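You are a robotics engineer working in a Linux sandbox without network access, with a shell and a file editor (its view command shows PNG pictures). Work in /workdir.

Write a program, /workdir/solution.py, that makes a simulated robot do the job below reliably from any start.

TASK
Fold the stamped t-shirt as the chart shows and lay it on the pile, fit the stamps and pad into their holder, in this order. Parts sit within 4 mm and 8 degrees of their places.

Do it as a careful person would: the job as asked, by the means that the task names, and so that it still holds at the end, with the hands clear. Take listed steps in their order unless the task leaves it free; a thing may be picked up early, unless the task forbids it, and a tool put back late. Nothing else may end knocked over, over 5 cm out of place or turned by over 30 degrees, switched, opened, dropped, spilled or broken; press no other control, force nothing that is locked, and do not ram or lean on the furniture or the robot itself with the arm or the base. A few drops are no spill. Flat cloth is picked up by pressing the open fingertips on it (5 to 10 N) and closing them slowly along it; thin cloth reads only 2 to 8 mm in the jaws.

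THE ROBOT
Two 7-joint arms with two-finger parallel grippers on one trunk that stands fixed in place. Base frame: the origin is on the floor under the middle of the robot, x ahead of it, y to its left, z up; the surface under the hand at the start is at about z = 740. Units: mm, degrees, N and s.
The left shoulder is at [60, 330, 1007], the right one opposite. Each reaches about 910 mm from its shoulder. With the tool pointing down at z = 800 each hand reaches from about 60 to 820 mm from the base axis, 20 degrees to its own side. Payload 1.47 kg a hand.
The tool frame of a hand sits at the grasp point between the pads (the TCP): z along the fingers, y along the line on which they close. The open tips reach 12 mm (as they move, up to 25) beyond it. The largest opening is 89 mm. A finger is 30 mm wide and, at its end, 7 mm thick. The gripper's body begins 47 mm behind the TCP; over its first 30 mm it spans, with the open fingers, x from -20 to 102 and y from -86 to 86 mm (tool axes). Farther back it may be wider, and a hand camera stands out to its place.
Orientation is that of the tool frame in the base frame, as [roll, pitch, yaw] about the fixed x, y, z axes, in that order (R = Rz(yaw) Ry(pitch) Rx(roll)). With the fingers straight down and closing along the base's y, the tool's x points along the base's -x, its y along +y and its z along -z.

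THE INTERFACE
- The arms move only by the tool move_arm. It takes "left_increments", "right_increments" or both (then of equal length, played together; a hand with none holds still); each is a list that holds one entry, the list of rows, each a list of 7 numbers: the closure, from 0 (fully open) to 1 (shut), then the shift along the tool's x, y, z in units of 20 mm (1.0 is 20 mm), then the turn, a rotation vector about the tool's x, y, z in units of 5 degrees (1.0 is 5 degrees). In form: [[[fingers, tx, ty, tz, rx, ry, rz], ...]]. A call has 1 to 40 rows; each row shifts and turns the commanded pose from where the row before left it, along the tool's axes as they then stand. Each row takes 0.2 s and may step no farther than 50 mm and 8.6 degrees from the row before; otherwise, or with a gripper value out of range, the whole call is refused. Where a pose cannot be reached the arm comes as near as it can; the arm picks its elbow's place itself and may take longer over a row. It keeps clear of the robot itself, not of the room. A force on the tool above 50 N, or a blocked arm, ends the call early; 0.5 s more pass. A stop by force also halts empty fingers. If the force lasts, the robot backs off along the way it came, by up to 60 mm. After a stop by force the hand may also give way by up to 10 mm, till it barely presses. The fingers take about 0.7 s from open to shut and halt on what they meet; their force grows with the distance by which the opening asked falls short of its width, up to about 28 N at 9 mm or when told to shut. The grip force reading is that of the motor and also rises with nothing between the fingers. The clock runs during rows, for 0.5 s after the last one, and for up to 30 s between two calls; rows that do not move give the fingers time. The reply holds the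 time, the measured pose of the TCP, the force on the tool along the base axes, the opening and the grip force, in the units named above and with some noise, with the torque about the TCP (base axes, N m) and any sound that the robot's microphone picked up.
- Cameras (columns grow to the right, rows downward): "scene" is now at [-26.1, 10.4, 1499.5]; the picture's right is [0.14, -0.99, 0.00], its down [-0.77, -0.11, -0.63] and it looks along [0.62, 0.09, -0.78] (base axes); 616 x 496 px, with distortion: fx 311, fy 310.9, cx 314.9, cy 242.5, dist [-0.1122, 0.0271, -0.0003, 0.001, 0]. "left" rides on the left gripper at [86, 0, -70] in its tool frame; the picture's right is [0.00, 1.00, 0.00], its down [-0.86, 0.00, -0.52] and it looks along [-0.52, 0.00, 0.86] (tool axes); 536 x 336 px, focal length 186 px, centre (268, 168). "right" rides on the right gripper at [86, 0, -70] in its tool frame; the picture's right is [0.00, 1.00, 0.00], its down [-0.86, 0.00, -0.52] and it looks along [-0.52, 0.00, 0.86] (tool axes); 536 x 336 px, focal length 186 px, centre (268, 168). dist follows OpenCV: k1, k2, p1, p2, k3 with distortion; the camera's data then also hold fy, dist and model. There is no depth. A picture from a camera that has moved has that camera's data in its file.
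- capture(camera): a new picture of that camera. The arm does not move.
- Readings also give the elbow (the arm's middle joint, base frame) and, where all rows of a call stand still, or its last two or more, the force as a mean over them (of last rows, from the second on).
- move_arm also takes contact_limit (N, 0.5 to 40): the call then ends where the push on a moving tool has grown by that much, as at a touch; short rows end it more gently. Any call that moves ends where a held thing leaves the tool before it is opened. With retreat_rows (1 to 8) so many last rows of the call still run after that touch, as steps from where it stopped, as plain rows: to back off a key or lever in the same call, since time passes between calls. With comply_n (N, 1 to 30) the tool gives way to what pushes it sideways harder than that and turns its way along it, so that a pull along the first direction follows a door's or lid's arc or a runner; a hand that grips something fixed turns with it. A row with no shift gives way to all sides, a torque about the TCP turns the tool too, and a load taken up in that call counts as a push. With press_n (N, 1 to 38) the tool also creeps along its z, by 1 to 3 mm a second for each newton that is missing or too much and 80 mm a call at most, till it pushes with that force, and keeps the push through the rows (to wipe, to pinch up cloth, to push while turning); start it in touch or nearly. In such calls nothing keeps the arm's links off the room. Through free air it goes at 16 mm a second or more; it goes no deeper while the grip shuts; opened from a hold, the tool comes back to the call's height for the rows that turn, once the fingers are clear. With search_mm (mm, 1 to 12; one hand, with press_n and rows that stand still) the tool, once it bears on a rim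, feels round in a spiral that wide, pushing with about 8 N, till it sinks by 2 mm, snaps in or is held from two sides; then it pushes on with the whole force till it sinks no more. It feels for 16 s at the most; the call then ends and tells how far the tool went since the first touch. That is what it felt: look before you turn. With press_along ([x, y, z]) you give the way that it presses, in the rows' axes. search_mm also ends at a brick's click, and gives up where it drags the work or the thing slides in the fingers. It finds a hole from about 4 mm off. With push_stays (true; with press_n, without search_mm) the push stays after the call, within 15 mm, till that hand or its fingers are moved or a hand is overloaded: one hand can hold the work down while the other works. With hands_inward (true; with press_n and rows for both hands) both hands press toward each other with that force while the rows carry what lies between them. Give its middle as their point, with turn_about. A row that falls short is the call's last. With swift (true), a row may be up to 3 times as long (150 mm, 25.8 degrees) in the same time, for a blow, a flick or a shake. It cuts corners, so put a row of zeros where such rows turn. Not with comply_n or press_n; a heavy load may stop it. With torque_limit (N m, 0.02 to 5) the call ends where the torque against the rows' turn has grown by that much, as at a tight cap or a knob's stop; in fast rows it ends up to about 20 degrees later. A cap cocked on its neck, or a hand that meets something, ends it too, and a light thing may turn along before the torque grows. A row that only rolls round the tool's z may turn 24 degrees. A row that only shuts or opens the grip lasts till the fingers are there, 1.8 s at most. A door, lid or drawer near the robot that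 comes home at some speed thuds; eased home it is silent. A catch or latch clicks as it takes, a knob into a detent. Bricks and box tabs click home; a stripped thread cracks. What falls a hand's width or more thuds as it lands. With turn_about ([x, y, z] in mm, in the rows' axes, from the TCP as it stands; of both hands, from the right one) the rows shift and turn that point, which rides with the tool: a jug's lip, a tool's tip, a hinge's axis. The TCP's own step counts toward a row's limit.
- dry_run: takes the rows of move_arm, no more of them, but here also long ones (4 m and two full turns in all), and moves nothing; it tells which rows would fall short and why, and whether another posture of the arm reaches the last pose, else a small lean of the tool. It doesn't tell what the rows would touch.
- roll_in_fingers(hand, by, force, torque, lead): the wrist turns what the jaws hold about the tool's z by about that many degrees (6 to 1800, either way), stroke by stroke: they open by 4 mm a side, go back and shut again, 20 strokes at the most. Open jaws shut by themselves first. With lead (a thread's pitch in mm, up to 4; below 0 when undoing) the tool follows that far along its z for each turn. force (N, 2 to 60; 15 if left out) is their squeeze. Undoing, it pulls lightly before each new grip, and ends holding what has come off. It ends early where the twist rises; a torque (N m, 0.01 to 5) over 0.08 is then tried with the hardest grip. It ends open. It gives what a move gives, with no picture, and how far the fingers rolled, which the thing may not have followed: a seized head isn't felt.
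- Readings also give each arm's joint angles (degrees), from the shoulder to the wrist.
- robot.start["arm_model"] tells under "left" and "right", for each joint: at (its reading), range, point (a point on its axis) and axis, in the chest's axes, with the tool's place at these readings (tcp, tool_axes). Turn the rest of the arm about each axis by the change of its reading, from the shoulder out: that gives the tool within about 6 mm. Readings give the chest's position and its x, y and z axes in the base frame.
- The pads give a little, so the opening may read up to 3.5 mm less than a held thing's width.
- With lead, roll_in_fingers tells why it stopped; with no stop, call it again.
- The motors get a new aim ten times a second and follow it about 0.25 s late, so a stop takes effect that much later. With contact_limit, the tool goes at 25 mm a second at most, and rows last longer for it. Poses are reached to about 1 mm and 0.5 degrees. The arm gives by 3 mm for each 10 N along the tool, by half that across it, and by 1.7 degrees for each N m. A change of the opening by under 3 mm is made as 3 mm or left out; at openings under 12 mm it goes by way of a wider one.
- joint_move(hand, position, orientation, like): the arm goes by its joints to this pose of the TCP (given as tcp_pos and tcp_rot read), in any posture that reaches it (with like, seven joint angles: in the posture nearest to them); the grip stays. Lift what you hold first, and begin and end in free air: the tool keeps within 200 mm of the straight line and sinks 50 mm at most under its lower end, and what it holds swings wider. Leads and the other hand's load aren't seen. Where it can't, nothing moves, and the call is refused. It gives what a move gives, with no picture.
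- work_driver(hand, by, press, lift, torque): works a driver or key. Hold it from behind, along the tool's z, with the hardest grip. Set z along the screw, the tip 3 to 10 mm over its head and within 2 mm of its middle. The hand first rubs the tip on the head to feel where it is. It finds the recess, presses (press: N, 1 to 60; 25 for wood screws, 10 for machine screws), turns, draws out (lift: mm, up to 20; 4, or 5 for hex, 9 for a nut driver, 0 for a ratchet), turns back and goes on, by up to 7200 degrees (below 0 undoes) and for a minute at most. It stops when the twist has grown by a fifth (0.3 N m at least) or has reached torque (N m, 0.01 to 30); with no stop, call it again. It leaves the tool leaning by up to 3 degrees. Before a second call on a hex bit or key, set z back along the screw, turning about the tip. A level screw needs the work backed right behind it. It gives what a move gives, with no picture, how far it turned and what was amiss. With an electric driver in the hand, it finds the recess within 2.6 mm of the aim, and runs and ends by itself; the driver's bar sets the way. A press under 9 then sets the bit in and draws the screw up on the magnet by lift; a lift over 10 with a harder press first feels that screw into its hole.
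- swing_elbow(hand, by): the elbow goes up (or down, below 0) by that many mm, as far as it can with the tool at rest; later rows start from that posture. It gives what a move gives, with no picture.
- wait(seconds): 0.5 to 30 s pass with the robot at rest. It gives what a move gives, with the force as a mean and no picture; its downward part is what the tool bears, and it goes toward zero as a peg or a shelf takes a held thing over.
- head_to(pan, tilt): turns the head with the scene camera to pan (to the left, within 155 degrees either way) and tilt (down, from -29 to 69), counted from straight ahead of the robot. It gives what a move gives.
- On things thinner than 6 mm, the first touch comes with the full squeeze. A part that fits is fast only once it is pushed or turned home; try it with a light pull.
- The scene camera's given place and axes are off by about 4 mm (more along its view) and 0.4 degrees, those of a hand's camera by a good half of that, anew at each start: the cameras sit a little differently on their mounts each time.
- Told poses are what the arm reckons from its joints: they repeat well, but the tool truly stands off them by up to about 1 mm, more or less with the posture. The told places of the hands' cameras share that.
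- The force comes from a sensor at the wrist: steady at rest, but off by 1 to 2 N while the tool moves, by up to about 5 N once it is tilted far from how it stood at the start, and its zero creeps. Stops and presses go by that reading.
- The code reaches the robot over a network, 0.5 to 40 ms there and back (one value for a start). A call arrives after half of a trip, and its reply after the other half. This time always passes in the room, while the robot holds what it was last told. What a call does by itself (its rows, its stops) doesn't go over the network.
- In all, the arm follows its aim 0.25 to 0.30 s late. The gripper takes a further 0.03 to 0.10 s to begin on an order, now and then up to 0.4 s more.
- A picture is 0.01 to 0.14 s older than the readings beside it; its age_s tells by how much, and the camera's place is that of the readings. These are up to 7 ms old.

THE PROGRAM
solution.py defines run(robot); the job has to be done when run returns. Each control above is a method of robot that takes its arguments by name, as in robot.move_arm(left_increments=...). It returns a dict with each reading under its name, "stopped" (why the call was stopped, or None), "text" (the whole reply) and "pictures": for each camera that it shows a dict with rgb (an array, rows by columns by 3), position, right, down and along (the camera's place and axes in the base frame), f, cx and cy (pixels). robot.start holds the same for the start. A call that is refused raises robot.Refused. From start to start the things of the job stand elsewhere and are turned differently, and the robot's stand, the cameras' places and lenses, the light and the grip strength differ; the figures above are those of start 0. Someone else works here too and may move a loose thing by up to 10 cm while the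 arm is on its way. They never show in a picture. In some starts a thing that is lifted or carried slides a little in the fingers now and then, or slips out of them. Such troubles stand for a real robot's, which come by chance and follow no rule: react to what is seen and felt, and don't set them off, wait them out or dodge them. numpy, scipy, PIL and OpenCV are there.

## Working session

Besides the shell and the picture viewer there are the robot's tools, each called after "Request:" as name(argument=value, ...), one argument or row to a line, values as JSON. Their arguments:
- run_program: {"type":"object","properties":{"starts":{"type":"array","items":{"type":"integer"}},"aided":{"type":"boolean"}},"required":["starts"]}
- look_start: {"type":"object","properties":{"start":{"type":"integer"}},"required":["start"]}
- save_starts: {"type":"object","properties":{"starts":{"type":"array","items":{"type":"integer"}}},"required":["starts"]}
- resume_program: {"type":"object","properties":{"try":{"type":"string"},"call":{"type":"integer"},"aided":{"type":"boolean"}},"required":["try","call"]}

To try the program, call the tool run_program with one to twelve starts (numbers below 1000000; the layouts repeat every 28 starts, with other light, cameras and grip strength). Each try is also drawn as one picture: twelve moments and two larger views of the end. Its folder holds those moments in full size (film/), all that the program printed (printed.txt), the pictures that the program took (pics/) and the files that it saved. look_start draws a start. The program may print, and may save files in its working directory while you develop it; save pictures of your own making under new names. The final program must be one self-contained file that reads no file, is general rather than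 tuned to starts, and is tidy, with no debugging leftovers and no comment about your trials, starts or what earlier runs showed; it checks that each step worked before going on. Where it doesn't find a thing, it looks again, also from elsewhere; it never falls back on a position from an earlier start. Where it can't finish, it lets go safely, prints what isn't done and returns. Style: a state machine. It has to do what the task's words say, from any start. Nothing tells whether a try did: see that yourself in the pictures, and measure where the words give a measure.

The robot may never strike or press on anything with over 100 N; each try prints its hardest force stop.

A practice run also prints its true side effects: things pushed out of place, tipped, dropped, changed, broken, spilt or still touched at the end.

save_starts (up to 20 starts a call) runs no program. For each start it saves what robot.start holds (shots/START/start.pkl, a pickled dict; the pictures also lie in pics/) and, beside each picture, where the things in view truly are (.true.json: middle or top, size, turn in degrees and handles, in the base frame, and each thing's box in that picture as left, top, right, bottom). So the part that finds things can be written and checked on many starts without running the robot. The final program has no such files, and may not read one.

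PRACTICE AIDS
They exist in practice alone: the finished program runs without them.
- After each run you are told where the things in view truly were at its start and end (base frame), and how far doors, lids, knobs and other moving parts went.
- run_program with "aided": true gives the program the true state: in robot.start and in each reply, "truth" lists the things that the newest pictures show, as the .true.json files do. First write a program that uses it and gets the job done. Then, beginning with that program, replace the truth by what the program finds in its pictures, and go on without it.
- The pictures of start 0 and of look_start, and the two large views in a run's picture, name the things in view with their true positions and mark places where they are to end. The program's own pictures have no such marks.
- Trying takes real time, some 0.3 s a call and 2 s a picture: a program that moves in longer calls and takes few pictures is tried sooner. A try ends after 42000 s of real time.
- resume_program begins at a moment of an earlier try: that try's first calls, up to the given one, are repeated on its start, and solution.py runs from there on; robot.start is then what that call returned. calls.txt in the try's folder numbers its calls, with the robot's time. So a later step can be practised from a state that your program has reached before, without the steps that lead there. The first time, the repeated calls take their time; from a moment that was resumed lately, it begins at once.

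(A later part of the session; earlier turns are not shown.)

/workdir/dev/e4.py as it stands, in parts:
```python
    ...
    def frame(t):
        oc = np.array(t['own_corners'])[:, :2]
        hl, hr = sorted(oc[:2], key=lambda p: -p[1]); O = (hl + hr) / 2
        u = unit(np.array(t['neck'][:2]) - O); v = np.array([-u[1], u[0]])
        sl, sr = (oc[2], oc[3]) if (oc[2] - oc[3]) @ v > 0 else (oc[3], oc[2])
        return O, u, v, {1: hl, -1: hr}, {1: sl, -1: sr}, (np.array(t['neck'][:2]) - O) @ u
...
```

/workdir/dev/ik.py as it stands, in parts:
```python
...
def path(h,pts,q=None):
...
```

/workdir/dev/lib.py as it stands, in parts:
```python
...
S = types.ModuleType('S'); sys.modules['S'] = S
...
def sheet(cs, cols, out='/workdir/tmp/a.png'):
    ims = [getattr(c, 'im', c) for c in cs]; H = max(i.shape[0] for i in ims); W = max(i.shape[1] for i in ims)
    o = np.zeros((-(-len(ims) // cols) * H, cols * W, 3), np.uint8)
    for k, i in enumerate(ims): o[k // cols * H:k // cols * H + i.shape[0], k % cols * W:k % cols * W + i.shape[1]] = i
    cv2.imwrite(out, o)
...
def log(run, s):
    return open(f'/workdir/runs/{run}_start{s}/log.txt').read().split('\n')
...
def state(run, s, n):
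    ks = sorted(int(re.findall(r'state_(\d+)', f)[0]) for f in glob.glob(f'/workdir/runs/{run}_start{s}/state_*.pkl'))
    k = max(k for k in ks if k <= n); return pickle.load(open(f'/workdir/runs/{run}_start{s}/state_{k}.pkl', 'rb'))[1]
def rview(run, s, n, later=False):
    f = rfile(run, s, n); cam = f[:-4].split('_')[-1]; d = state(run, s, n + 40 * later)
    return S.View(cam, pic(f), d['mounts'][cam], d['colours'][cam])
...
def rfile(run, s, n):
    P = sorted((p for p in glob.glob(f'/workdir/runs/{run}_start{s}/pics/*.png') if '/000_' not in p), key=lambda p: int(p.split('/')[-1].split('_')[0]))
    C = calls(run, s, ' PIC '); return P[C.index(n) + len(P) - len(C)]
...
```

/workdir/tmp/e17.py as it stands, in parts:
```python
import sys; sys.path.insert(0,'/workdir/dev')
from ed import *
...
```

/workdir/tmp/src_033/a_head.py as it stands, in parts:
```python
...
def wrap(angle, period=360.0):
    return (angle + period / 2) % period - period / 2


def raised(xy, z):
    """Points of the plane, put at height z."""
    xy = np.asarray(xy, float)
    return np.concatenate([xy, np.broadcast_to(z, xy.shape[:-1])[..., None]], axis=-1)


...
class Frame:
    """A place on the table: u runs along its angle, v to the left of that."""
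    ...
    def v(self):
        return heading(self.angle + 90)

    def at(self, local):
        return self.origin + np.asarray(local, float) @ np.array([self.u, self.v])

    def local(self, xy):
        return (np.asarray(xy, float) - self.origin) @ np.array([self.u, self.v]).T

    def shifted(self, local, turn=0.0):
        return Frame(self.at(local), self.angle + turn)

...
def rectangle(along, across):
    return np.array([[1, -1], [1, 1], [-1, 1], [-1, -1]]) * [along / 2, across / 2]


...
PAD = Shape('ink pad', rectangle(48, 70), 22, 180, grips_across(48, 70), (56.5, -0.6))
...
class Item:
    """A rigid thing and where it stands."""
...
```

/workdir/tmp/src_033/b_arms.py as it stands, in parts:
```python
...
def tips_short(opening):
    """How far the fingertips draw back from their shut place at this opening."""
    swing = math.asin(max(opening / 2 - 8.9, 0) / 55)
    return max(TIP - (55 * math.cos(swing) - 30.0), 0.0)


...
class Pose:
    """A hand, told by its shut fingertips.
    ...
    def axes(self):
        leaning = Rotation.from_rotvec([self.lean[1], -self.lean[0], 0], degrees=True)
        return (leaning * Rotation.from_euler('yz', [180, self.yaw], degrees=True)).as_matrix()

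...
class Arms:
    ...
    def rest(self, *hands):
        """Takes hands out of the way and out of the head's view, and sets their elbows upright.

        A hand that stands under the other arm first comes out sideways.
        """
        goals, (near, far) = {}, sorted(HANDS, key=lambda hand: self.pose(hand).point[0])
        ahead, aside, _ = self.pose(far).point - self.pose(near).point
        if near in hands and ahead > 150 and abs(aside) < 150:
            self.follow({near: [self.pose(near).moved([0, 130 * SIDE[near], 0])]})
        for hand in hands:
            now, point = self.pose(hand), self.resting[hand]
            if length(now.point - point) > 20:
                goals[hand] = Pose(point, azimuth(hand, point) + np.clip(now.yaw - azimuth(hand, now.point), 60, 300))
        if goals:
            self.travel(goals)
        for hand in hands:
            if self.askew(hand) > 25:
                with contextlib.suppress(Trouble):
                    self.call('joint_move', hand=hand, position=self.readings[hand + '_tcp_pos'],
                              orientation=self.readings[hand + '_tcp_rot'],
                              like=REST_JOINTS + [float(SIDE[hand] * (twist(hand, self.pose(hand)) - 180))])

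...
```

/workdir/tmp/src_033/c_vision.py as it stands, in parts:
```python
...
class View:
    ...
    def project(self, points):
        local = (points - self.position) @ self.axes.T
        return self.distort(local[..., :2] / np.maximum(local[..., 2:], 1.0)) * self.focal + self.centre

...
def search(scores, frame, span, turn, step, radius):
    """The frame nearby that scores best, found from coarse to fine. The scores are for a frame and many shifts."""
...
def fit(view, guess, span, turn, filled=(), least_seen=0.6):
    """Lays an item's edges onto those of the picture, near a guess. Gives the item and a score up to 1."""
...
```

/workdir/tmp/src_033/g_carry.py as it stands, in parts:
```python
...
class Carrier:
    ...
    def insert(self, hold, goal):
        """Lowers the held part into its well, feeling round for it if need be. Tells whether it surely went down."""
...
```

View /workdir/tmp/a.png

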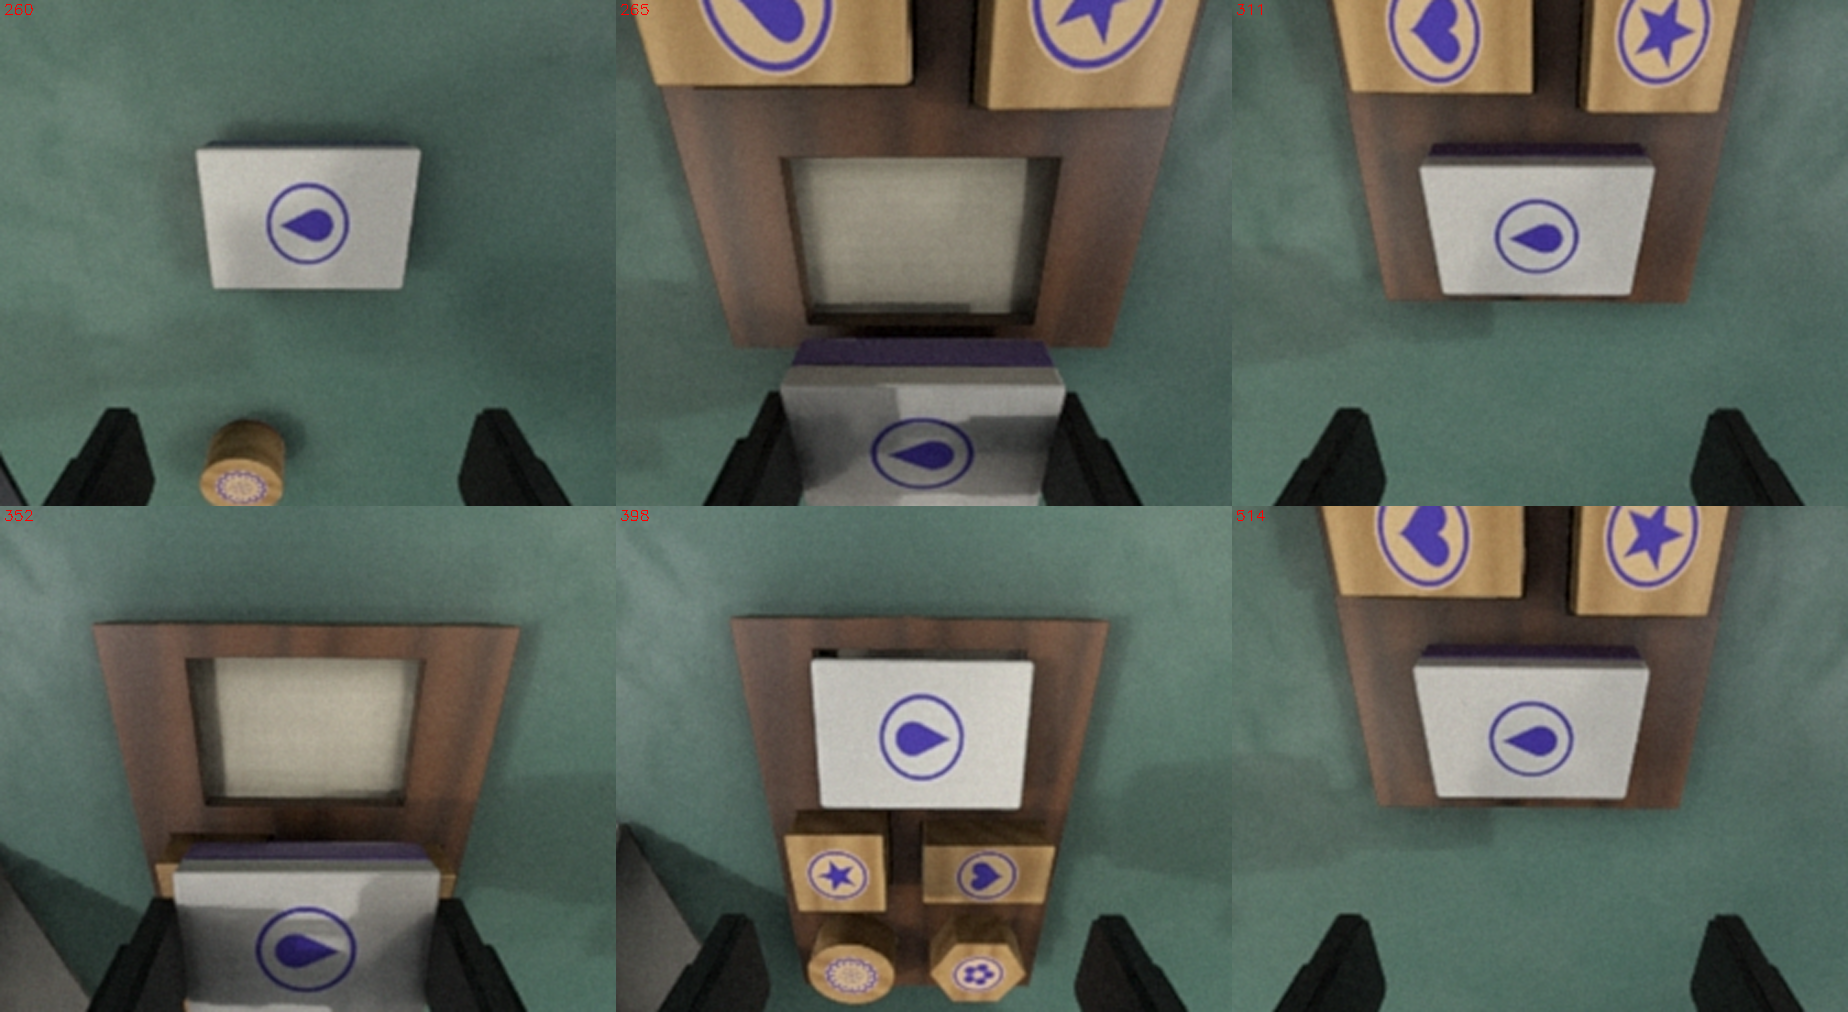

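```bash
cd /workdir && grep "\.\. sight \|\.\. survey\|name_part" runs/033_start572/log.txt | head -14 | cut -c1-260; cat > tmp/t52.py <<'E'
import sys; sys.path.insert(0,'/workdir/dev')
from lib import *
SH={s.name:s for s in S.PARTS}
ims=[]
def draw(im,v,pts,col,k,o):
    p=(v.project(pts)-o+0.5)*k-0.5; cv2.polylines(im,[np.int32(np.round(p*16))],True,col,1,cv2.LINE_AA,4)
for a in sys.argv[1:]:
    r,s,n=a.split(':'); n=int(n); v=rview(r,s,n); d=state(r,s,n); k=3; o=np.array([160,20])
    im=cv2.resize(cv2.imread(rfile(r,s,n))[20:270,160:380],None,fx=k,fy=k,interpolation=cv2.INTER_CUBIC)
    L=log(r,s); i=[j for j,l in enumerate(L) if l.startswith(f'{n} ')][0]
    if 'insert' in L[i]:
        h=d['holder']; H,sc=S.fit(v,S.Item(S.HOLDER,S.Frame(h[1],h[2])),4,2,{SH[x] for x in d['fitted']},0.2)
        draw(im,v,S.raised(H.outline,757),(0,255,0),k,o); draw(im,v,S.raised(H.frame.shifted(S.PAD.well).at(S.rectangle(50,72)),757),(0,255,0),k,o)
        p=v.picture; ax=np.array([p['right'],p['down'],p['along']]); y=ax[0]; x=-0.86*ax[1]-0.52*ax[2]; x/=np.linalg.norm(x); z=np.cross(x,y); tcp=np.array(p['position'])-86*x+70*z
        tip=tcp+(24-S.tips_short(70))*z
        for hh,col in ((11,(0,0,255)),(-11,(255,0,255))): draw(im,v,np.array([tip+a*x+b*y-hh*z for a,b in S.rectangle(48,70)]),col,k,o)
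        print(a,d['mounts'][v.camera].round(2),round(sc,2),H.frame)
    else:
        x,y,t=map(float,re.findall(r'[-\d.]+',L[i+1].split('(')[1])); F=S.Frame(np.array([x,y]),t)
        draw(im,v,S.raised(F.at(S.PAD.outline),762),(0,0,255),k,o); draw(im,v,S.raised(F.at(S.PAD.outline),740),(255,0,255),k,o)
    cv2.putText(im,a,(3,14),0,0.5,(0,255,255),1); ims.append(im)
sheet(ims,3)
E
python3 tmp/t52.py 033:572:260 033:572:265 033:572:352
```

```text
  .. name_part square(527.8,337.7,0.7)
  .. name_part ink(414.8,205.8,-0.1)
  .. name_part hexagon(441.9,43.5,-1.6)
  .. name_part oblong(350.9,296.8,-89.3)
  .. name_part round(325.1,65.2,-25.0)
  .. survey ([248, 508, 382, 0], 'holder(622.9,176.3,183.1)', 'pile(447.7,-540.5,15.1)', ['square(527.8,337.7,0.7)', 'ink(414.8,205.8,-0.1)', 'hexagon(441.9,43.5,-1.6)', 'oblong(350.9,296.8,-89.3)', 'round(325.1,65.2,-25.0)'])
  .. sight holder(622.8,176.2,183.1)
  .. sight ink(414.0,205.6,-0.4)
  .. sight ink(436.3,328.0,-0.0)
  .. sight hexagon(441.6,42.6,-1.9)
  .. sight hexagon(611.6,312.3,-1.5)
  .. sight round(324.3,64.1,-25.0)
  .. sight round(308.6,360.2,65.0)
  .. sight holder(726.5,186.1,182.7)
033:572:265 [-0.65 -1.91  0.26  0.07 -0.03 -0.01] 0.36 Frame(origin=array([622.56365117, 175.91516265]), angle=np.float64(182.79002979260406))
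033:572:352 [-0.65 -1.91  0.26  0.07 -0.03 -0.01] 0.39 Frame(origin=array([621.36144319, 175.57018737]), angle=np.float64(182.50349326286383))
```

View /workdir/tmp/a.png

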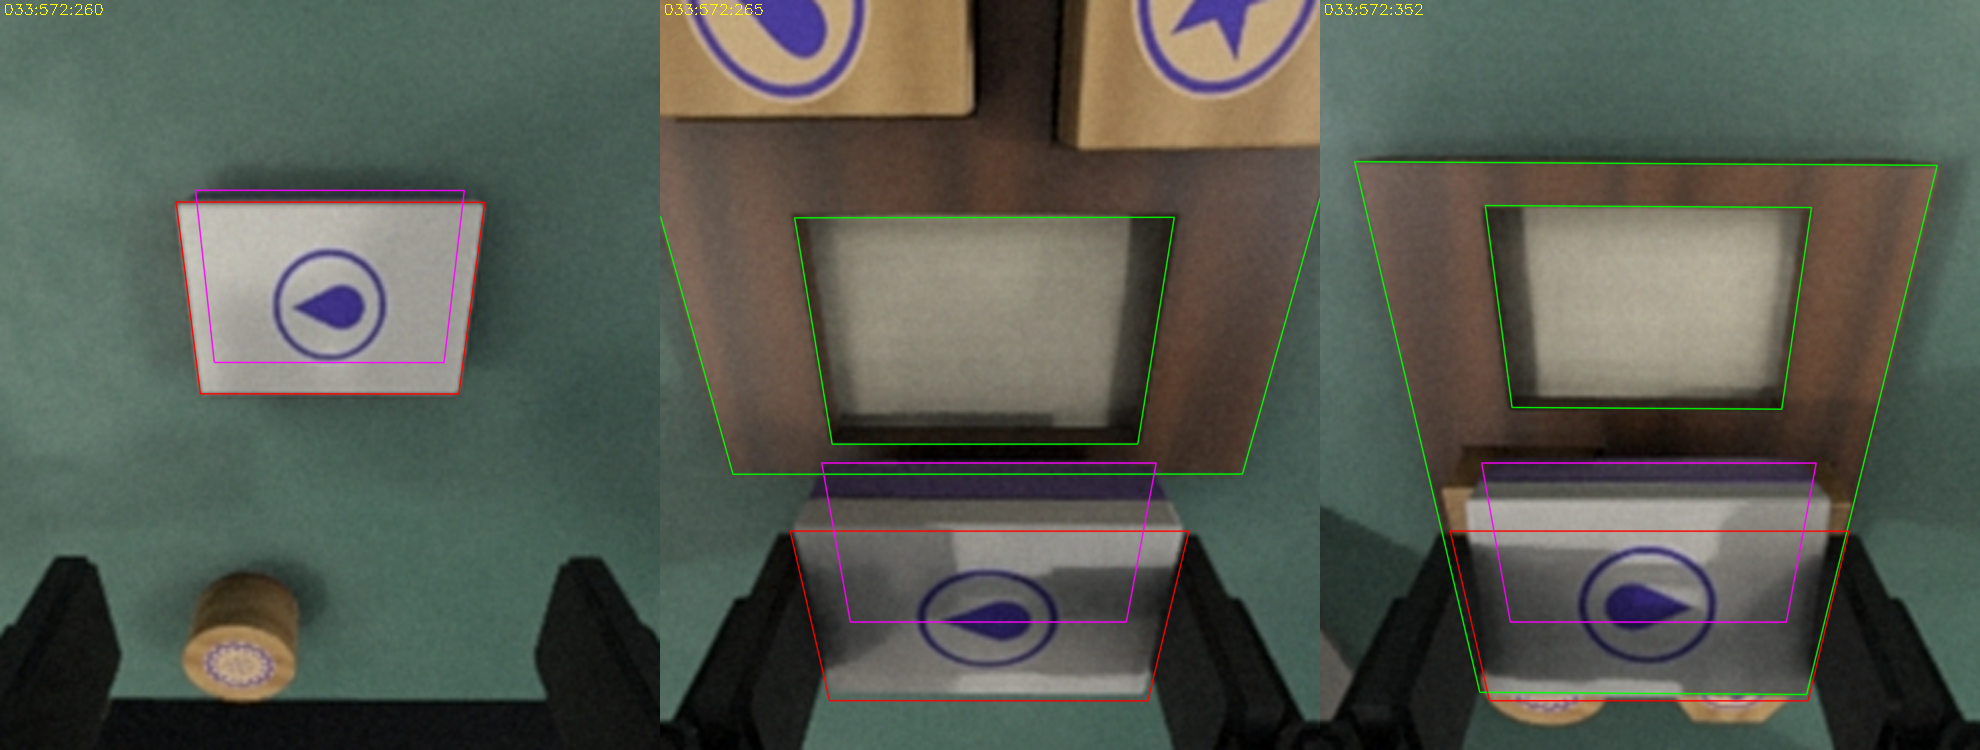

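```bash
cd /workdir && cat > tmp/t53.py <<'E'
import sys; sys.path.insert(0,'/workdir/dev')
from lib import *
from collections import defaultdict
R=defaultdict(list)
for run in sys.argv[1:]:
  for d in sorted(glob.glob(f'/workdir/runs/{run}_start*')):
    s=int(d.split('_start')[1]); txt='\n'.join(log(run,s))
    for blk in txt.split('== FIT')[1:]:
        m=re.search(r"\.\. plan \('(\w+)\(.*?\)', '\w+\(([-\d.]+),([-\d.]+),([-\d.]+)\)', '(\w+)', ([-\d.]+), ([-\d]+)\)",blk)
        if not m or 'insert<' not in blk or 'feel_seat (' in blk: continue
        lows=[float(x) for x in re.findall(r'\.\. lower ([-\d.]+)',blk)]
        if not lows: continue
        R[m[1]].append((s,len(lows),lows,float(m[6]),int(m[7]),m[5][0]))
for k,v in R.items():
    print(k,len(v),'first try',sum(x[1]==1 for x in v))
    print('   ',' '.join(f'{x[0]}:{x[1]}({x[3]:.0f},{x[4]},{x[5]}){"" if x[2][-1]<2.5 else "!%.0f"%x[2][-1]}' for x in v if x[1]>1))
E
python3 tmp/t53.py 024 031 032 033
```

```text
hexagon 43 first try 43
    
ink 42 first try 25
    456:4(270,0,l) 460:14(270,0,l)!9 463:2(90,0,l) 471:14(180,0,l)!10 505:5(270,0,l) 507:14(270,0,l) 508:3(0,0,r) 527:14(180,0,l) 534:5(180,0,l) 537:2(270,0,l) 542:6(90,0,l) 543:5(90,0,l) 565:4(0,0,l)!3 572:14(270,0,l)!10 577:3(90,0,l) 584:3(90,0,r)!3 585:2(180,0,l)
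round 43 first try 43
    
square 43 first try 42
    519:3(0,0,l)
oblong 43 first try 40
    534:14(0,0,l)!6 550:14(0,0,l)!20 584:14(180,-8,r)!7
```

```bash
cd /workdir && cat > tmp/t54.py <<'E'
import sys; sys.path.insert(0,'/workdir/dev')
from lib import *
SH={s.name:s for s in S.PARTS}
for run in sys.argv[1:]:
  for d in sorted(glob.glob(f'/workdir/runs/{run}_start*')):
    s=int(d.split('_start')[1]); txt='\n'.join(log(run,s))
    for blk in txt.split('== FIT')[1:]:
        m=re.search(r"\.\. plan \('(\w+)\(.*?\)', '\w+\(([-\d.]+),([-\d.]+),([-\d.]+)\)', '(\w+)', ([-\d.]+), ([-\d]+)\)",blk)
        if not m or m[1]!='ink' or 'insert<' not in blk or 'feel_seat (' in blk: continue
        lows=[float(x) for x in re.findall(r'\.\. lower ([-\d.]+)',blk)]
        if len(lows)<2: continue
        n=int(re.search(r'(\d+) insert<\S+ PIC',blk)[1]); h=state(run,s,n)['holder']; H=S.Frame(h[1],h[2])
        pose=S.Pose(np.zeros(3),float(m[4])+float(m[6])-90); N=[np.zeros(2),*S.NUDGES,np.zeros(2)]
        loc=[S.Frame(np.zeros(2),H.angle).local((pose.axes[:,:2]@x)[:2]) for x in N]
        rel=round(S.wrap(pose.yaw+180-H.angle))
        if len(lows)<14: print(run,s,'camera dir',rel,'ok at',loc[len(lows)-1].round(1),lows)
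        else: print(run,s,'camera dir',rel,'FAIL',' '.join(f'({l[0]:.0f},{l[1]:.0f}){x}' for l,x in zip(loc,lows)))
E
python3 tmp/t54.py 022 023 024 031 032 033 | cut -c1-250
```

```text
022 396 camera dir -90 ok at [-1.8  1.8] [8.2, 7.7, 7.5, 8.0, 8.4, 7.5, -0.8]
022 398 camera dir 0 ok at [-1.8  1.8] [9.1, 8.9, 9.1, 8.8, 9.0, 8.8, 8.9, -0.1]
022 400 camera dir 0 ok at [-0.   1.6] [10.2, 10.0, 10.0, 9.9, 1.2]
022 402 camera dir -180 ok at [1.8 1.9] [14.9, 14.8, 14.8, 14.6, 14.8, 14.7, 5.5]
022 404 camera dir 180 ok at [-1.6  0. ] [9.6, 0.7]
022 405 camera dir -90 ok at [-0.   1.6] [8.8, 8.7, 8.7, -0.1]
022 409 camera dir 0 ok at [0.  1.6] [8.5, 9.5, 8.6, 9.2, 0.2]
022 416 camera dir 0 ok at [1.6 0. ] [16.0, 6.9]
022 417 camera dir 0 ok at [ 1.8 -1.8] [10.7, 10.4, 10.5, 10.3, 10.3, 9.8]
023 421 camera dir -180 ok at [-1.6 -0. ] [9.5, 0.3]
023 425 camera dir -180 FAIL (0,0)9.6 (-2,-0)9.8 (-0,2)9.8 (2,0)9.9 (0,-2)9.5 (-2,2)9.4 (2,2)9.6 (2,-2)9.8 (-2,-2)9.5 (-4,-0)9.6 (-0,4)9.7 (4,0)9.6 (0,-4)9.8 (0,0)9.6
023 434 camera dir 180 FAIL (0,0)9.7 (-2,0)9.8 (0,2)9.5 (2,-0)9.5 (-0,-2)9.6 (-2,2)9.5 (2,2)9.4 (2,-2)9.6 (-2,-2)8.2 (-4,0)9.5 (0,4)9.7 (4,-0)9.4 (-0,-4)9.6 (0,0)9.5
023 443 camera dir -90 ok at [ 0.  -1.6] [12.7, 3.5]
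024 456 camera dir 0 ok at [-1.6  0. ] [8.7, 9.1, 9.0, 0.4]
024 460 camera dir -180 FAIL (0,0)9.2 (-2,-0)9.5 (-0,2)8.7 (2,0)9.3 (0,-2)9.5 (-2,2)9.2 (2,2)9.0 (2,-2)9.6 (-2,-2)9.5 (-4,-0)9.3 (-0,4)9.5 (4,0)9.3 (0,-4)9.4 (0,0)9.4
024 463 camera dir 180 ok at [-1.6  0. ] [9.1, 0.6]
024 471 camera dir -90 FAIL (0,0)9.6 (-0,-2)9.5 (-2,0)9.6 (0,2)9.6 (2,-0)9.6 (-2,-2)9.3 (-2,2)9.6 (2,2)9.4 (2,-2)9.7 (-0,-4)9.5 (-4,0)9.8 (0,4)9.5 (4,-0)9.4 (0,0)9.8
031 505 camera dir 0 ok at [0.  1.6] [8.8, 9.0, 8.8, 9.4, -0.0]
031 507 camera dir 180 FAIL (0,0)9.7 (-2,0)9.8 (0,2)9.8 (2,-0)9.8 (-0,-2)9.7 (-2,2)9.6 (2,2)9.8 (2,-2)9.7 (-2,-2)9.7 (-4,0)9.8 (0,4)9.8 (4,-0)9.7 (-0,-4)9.4 (0,0)0.9
031 508 camera dir -90 ok at [-1.6  0. ] [9.1, 9.2, 0.8]
031 527 camera dir -90 FAIL (0,0)8.3 (0,-2)8.4 (-2,-0)8.6 (-0,2)8.0 (2,0)8.4 (-2,-2)8.6 (-2,2)8.6 (2,2)8.6 (2,-2)8.3 (0,-4)8.6 (-4,-0)8.4 (-0,4)8.2 (4,0)8.5 (0,0)-0.6
032 534 camera dir -90 ok at [1.6 0. ] [9.0, 9.2, 9.1, 8.9, 0.4]
032 537 camera dir 180 ok at [-1.6  0. ] [9.8, 0.5]
032 542 camera dir 180 ok at [-1.8  1.8] [9.6, 9.0, 9.3, 9.8, 9.5, 0.7]
032 543 camera dir 0 ok at [-0.   1.6] [8.8, 9.4, 8.7, 9.1, 0.7]
033 565 camera dir -90 ok at [-0.   1.6] [11.9, 11.9, 12.3, 3.4]
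033 572 camera dir 180 FAIL (0,0)9.6 (-2,0)9.5 (0,2)9.4 (2,-0)8.6 (-0,-2)9.9 (-2,2)9.6 (2,2)9.8 (2,-2)9.7 (-2,-2)9.9 (-4,0)9.6 (0,4)9.8 (4,-0)9.8 (-0,-4)9.9 (0,0)9.6
033 577 camera dir -180 ok at [-0.   1.6] [9.0, 9.1, 0.1]
033 584 camera dir 0 ok at [ 0.  -1.6] [11.6, 11.6, 2.6]
033 585 camera dir 89 ok at [0.  1.6] [9.0, 0.2]
```

```bash
cd /workdir; wc -l src/*; cat src/g_carry.py
```

```text
   160 src/a_head.py
   275 src/b_arms.py
   363 src/c_vision.py
    74 src/d_table.py
   117 src/e_cloth.py
   254 src/f_scene.py
   239 src/g_carry.py
   168 src/g_pile.py
   289 src/h_fold.py
   182 src/i_job.py
  2121 total
# ---------------------------------------------------------------- carrying rigid things

GRIP_HEIGHT, RIM_HEIGHT = 11.0, 9.3
CARRY_HEIGHT = 9.0
NUDGES = [radius * heading(angle) for radius, first in ((1.6, 0), (2.6, 45), (3.6, 0)) for angle in range(first, 360, 90)]
SHUT_TIPS = raised(rectangle(30, 14), 0)
FINGER_FOOT = np.array([(x, y) for x in (-15, 0, 15) for y in (0, 11)])


@dataclass(frozen=True)
class Hold:
    """How a hand holds a thing: the closing line in the thing's frame, and the lean about that line."""
    hand: str
    closing: float
    width: float
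    middle: tuple
    lean: float

    def pose(self, item, opening=None):
        yaw = item.frame.angle + self.closing - 90
        height = item.foot + (RIM_HEIGHT if item.shape is HOLDER else GRIP_HEIGHT)
        tips = on_corner(Pose(raised(item.frame.at(self.middle), height), yaw, self.lean * heading(yaw), opening))
        return replace(tips, point=tips.at((0, 0, tips_short(self.width))))

    def fingers(self, item):
        frame = item.frame.shifted(self.middle, self.closing - 90)
        return frame.at(np.vstack([(FINGER_FOOT + [0, self.width / 2]) * [1, side] for side in (1, -1)]))


class Carrier:
    """Picks up stamps, pad and holder and sets them down."""

    def __init__(self, arms, eyes, scene):
        self.arms, self.eyes, self.scene = arms, eyes, scene

    def finger_room(self, hold, item):
        return min((gap_to(outline, hold.fingers(item)) for outline in self.scene.obstacles(item)), default=20)

    def cost(self, hold, item):
        pose = hold.pose(item)
        gap = self.finger_room(hold, item) if self.scene.table.allows(hold.hand, pose) else 0
        if gap < 0.5:
            return math.inf
        gap = gap if self.scene.heap is None else min(gap, gap_to(self.scene.heap, hold.fingers(item)))
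        return 2 * max(12 - gap, 0) + 0.4 * abs(hold.lean) + 0.1 * max(240 - span(hold.hand, pose.point), 0)

    def plan(self, item, goal, period):
        """The best hold for bringing a thing to a goal that may be turned by steps of a period, or None."""
        goals = [replace(goal, frame=goal.frame.shifted((0, 0), turn)) for turn in range(0, 360, period)]
        best = (math.inf, None)
        for lean, hand, (closing, width, middle), flip in itertools.product(
                (0, -8, 8, -16, 16, -24), HANDS, item.shape.grips, (0, 180)):
            hold = Hold(hand, closing + flip, width, middle, lean)
            cost = self.cost(hold, item) if 0.8 * abs(lean) < best[0] else math.inf
            for turned in goals if cost < best[0] else ():
                roll = abs(twist(hand, hold.pose(item)) - twist(hand, hold.pose(turned)))
                total = cost + self.cost(hold, turned) + 0.01 * roll
                if total < best[0]:
                    best = (total, (hold, turned))
        return best[1]

    def free_places(self, item, barred=np.False_):
        """Free places for a thing, on the green table before the one beside it, and the nearest first."""
        scene = self.scene
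        green = ROOM.depth(ROOM.fill(scene.table.outline)) > 8
        free = (green & scene.table.bare(ROOM) | scene.table.spare) & ~barred
        taken = scene.obstacles(replace(item, foot=TABLE)) + [scene.pile.outline]
        taken += [] if scene.heap is None else [scene.heap]
        for outline in taken + ([] if item.shape is HOLDER else [scene.home(scene.holder).outline]):
            free &= ~ROOM.fill(outline, 28)
        depth, spots = ROOM.depth(free), ROOM.xy[::4, ::4].reshape(-1, 2)
        places = []
        for angle in (0, 90) if item.shape is HOLDER else (item.frame.angle,):
            rim = Frame(np.zeros(2), angle).at(np.vstack([edge_samples(item.shape.outline, 20)[0], item.shape.outline]))
            places += [Item(item.shape, Frame(spot, angle))
                       for spot in spots[ROOM.read(depth, spots[:, None] + rim).min(axis=1) > 4]]
        return sorted(places, key=lambda place: length(place.top - item.top) + 400 * (place.top[1] > scene.table.left))

    def carry_to_any(self, item, places):
        """Carries a thing to the first of some places for which there is a hold. Tells whether there was one."""
        for place in places[::3][:30]:
            plan = self.plan(item, place, 180 if item.shape is HOLDER else 90)
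            if plan:
                self.carry(item, *plan)
                return True
        return False

    def set_aside(self, item, barred):
        """Carries a thing out of a barred area, if it can to a place from which one hand can bring it where it belongs."""
        home = self.scene.home(self.scene.holder).frame.shifted(item.shape.well or (0, 0))
        places = self.free_places(item, barred)
        for ends, reach in (((item.frame, home), 725), ((item.frame, home), 770), ((item.frame,), 770)):
            hands = [hand for hand in HANDS if all(span(hand, end.origin) < 770 for end in ends)]
            if self.carry_to_any(item, [place for place in places if any(span(hand, place.top) < reach for hand in hands)]):
                return
        self.relay(item)

    def relay(self, item):
        """Carries a thing to a place where either hand can take it anew."""
        if not self.carry_to_any(item, [place for place in self.free_places(item) if length(place.top - item.top) > 100
                                        and all(span(hand, place.top) < 700 for hand in HANDS)]):
            raise Trouble(f'there is no free place for the {item.shape.name}')

    def bring(self, item, goal):
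        """Carries a thing to its goal, or else to a place from which it can be brought there."""
        plan = self.plan(item, goal, item.shape.period)
        if plan:
            self.carry(item, *plan)
        else:
            self.relay(item)

    @staticmethod
    def hover(hold, item, opening=None):
        """The pose from which the hand's camera sees a thing or a well."""
        pose = hold.pose(item, opening)
        return replace(pose, point=pose.at((-45, 0, -150 if item.shape is HOLDER else -60)))

    def sight(self, hand, item):
        """Finds a thing in the hand's picture, about where it was."""
        view, scene = self.eyes.look(hand), self.scene
        if item.shape is HOLDER:
            seen, score = fit(view, item, 14, 5)
            if score > 0.3:
                return scene.update(seen)
        for label in labels_near(view, item.frame.origin, item.foot, 20)[:1] if item.shape is not HOLDER else ():
            seen, score = identify(view, label, [shape for shape in PARTS if shape not in scene.fitted], item.foot)[0]
            if is_part(seen, score + 0.1 * (seen.shape is item.shape)) and scene.update(seen).shape is item.shape:
                turn = wrap(seen.frame.angle - item.frame.angle, item.shape.period) * (item.shape is not ROUND)
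                return scene.update(replace(seen, frame=Frame(seen.frame.origin, item.frame.angle + turn)))
        scene.lose(item.shape, item.frame.origin)
        raise Trouble(f'the {item.shape.name} is not where it was')

    def approach(self, hold, item, opening):
        arms, hand = self.arms, hold.hand
        arms.rest(OTHER[hand])
        if not self.eyes.trued(hand) and item.foot == TABLE:
            with contextlib.suppress(Trouble):
                self.scene.true_camera(item, hand=hand)
        arms.travel({hand: self.hover(hold, item, opening)})
        seen = self.sight(hand, item)
        if not seen.frame.near(item.frame, 15, 15):
            raise Trouble(f'the {item.shape.name} has been moved')
        return seen

    def check_grip(self, hold, item):
        if not -4.5 < self.arms.opening(hold.hand) - hold.width < 2.5:
            raise Trouble(f'the {item.shape.name} is not squarely in the fingers')

    def carry(self, item, hold, goal):
        arms, scene, hand = self.arms, self.scene, hold.hand
        spare = np.clip(self.finger_room(hold, item), 3.5, 6.5 if item.shape is HOLDER else 9)
        opening = min(hold.width + 2 * spare, FULL_OPENING)
        item = self.approach(hold, item, opening)
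        if item.shape is HOLDER:
            scene.homes.setdefault(HOLDER, item)
        try:
            pose = hold.pose(item, opening)
            arms.move({hand: [pose.lifted(45), pose.lifted(22), pose.lifted(22)]})
            arms.move({hand: [pose]}, contact_limit=8)
            arms.grip(hand, 0)
            self.check_grip(hold, item)
            self.skim(hold, item, hold.pose(goal), 45 if goal.foot > TABLE else 0)
            down = self.insert(hold, goal) if goal.foot > TABLE else self.lower(hand, hold.pose(goal), CARRY_HEIGHT) < 2.5
            arms.grip(hand, min(hold.width + 8, FULL_OPENING))
            arms.lift_off(hand, 35)
        except Trouble:
            scene.lose(item.shape, arms.pose(hand).point[:2])
            raise
        if goal.foot > TABLE and down:
            scene.fitted.add(item.shape)
            scene.update(scene.well(item.shape))
        else:
            arms.move({hand: [self.hover(hold, goal, FULL_OPENING)]})
            self.sight(hand, goal if goal.foot == TABLE else replace(goal, foot=goal.foot + WELL_DEPTH / 2))

    def skim(self, hold, item, goal, short=0):
        """Carries a thing to above a goal, or so far short of it that the camera sees the goal.

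        The thing stays just clear of the table and of what stands on it, so that it cannot fall far.
        """
        hand, relief, held = hold.hand, self.scene.relief(item), hold.pose(item)
        level = held.point[2] - item.foot + TABLE
        hull = cv2.convexHull(np.float32(np.vstack([item.outline, hold.fingers(item)])))[:, 0]
        hull = Frame(held.point[:2], held.yaw).local(hull)
        corners = self.arms.way_to(hand, goal.moved(raised(short * heading(goal.yaw), level - goal.point[2])), level)[:-1]
        poses = corners[:1]
        for last, following in zip(corners, corners[1:]):
            count = 1 + int(max(length(following.point - last.point) / 28, abs(following.yaw - last.yaw) / 7))
            poses += [Arms.between(hand, last, following, (k + 1) / count, True) for k in range(count)]
        heights = [relief[ROOM.fill(Frame(pose.point[:2], pose.yaw).at(hull))].max() for pose in poses]
        self.arms.move({hand: [Pose(raised(pose.point[:2], level + height + CARRY_HEIGHT), pose.yaw, hold.lean * heading(pose.yaw))
                               for pose, height in zip(poses, ndimage.maximum_filter1d(heights, 3))]}, step=36)
        self.check_grip(hold, item)

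    def lower(self, hand, pose, start):
        """Lowers the held thing from a height until it stands. Tells by how much the hand stayed above the pose."""
        self.arms.move({hand: [pose.lifted(start)] * 2}, step=20)
        self.arms.follow({hand: [pose.lifted(-5)]}, step=4, contact_limit=3.5)
        if self.arms.opening(hand) < 15:
            raise Trouble('the held thing slipped out')
        return self.arms.pose(hand).point[2] - pose.point[2]

    def insert(self, hold, goal):
        """Lowers the held part into its well, feeling round for it if need be. Tells whether it surely went down."""
        scene, hand = self.scene, hold.hand
        view, turn = self.eyes.look(hand), goal.frame.angle - scene.holder.frame.angle
        for shift, swing in ((4, 2), (42, 8)):
            holder, score = fit(view, scene.holder, shift, swing, scene.fitted, 0.2)
            if score > 0.3:
                goal = replace(goal, frame=scene.update(holder).frame.shifted(goal.shape.well, turn))
                break
        pose = hold.pose(goal)
        self.skim(hold, goal, pose)
        first = short = self.lower(hand, pose, WELL_DEPTH + 12)
        for nudge in [*NUDGES, np.zeros(2)]:
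            if short < max(first - 6, WELL_DEPTH - 3):
                break
            self.arms.move({hand: [self.arms.pose(hand).lifted(2.5)]})
            short = self.lower(hand, pose.moved(pose.axes[:, :2] @ nudge * [1, 1, 0]), first + 2.5)
        return short < 2.5

    def feel_seat(self, item):
        """Touches a part that lies on the holder, to learn how high it stands. Tells whether it is in its well."""
        arms, well = self.arms, self.scene.well(item.shape)
        hand = min(HANDS, key=lambda hand: length(item.top - SHOULDER[hand]))
        poses = [stretched(hand, Pose(item.top, azimuth(hand, item.top) + 180 + turn, opening=0))
                 for turn in sorted(range(-160, 161, 40), key=abs)]
        arms.rest(OTHER[hand])
        arms.travel({hand: max(poses, key=lambda pose: self.scene.table.allows(hand, pose.lifted(-14))).lifted(18)})
        touched = arms.touch_down(hand, 32, 3)
        foot = arms.pose(hand).at(SHUT_TIPS)[:, 2].min() - item.shape.height
        arms.move({hand: [arms.pose(hand).lifted(30), arms.pose(hand).lifted(40, opening=FULL_OPENING)]}, step=15)
        if not touched:
            self.scene.lose(item.shape, item.frame.origin)
            return False
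        self.scene.update(replace(item, foot=foot))
        return foot < well.foot + 2.5 and length(item.frame.origin - well.frame.origin) < 6
```

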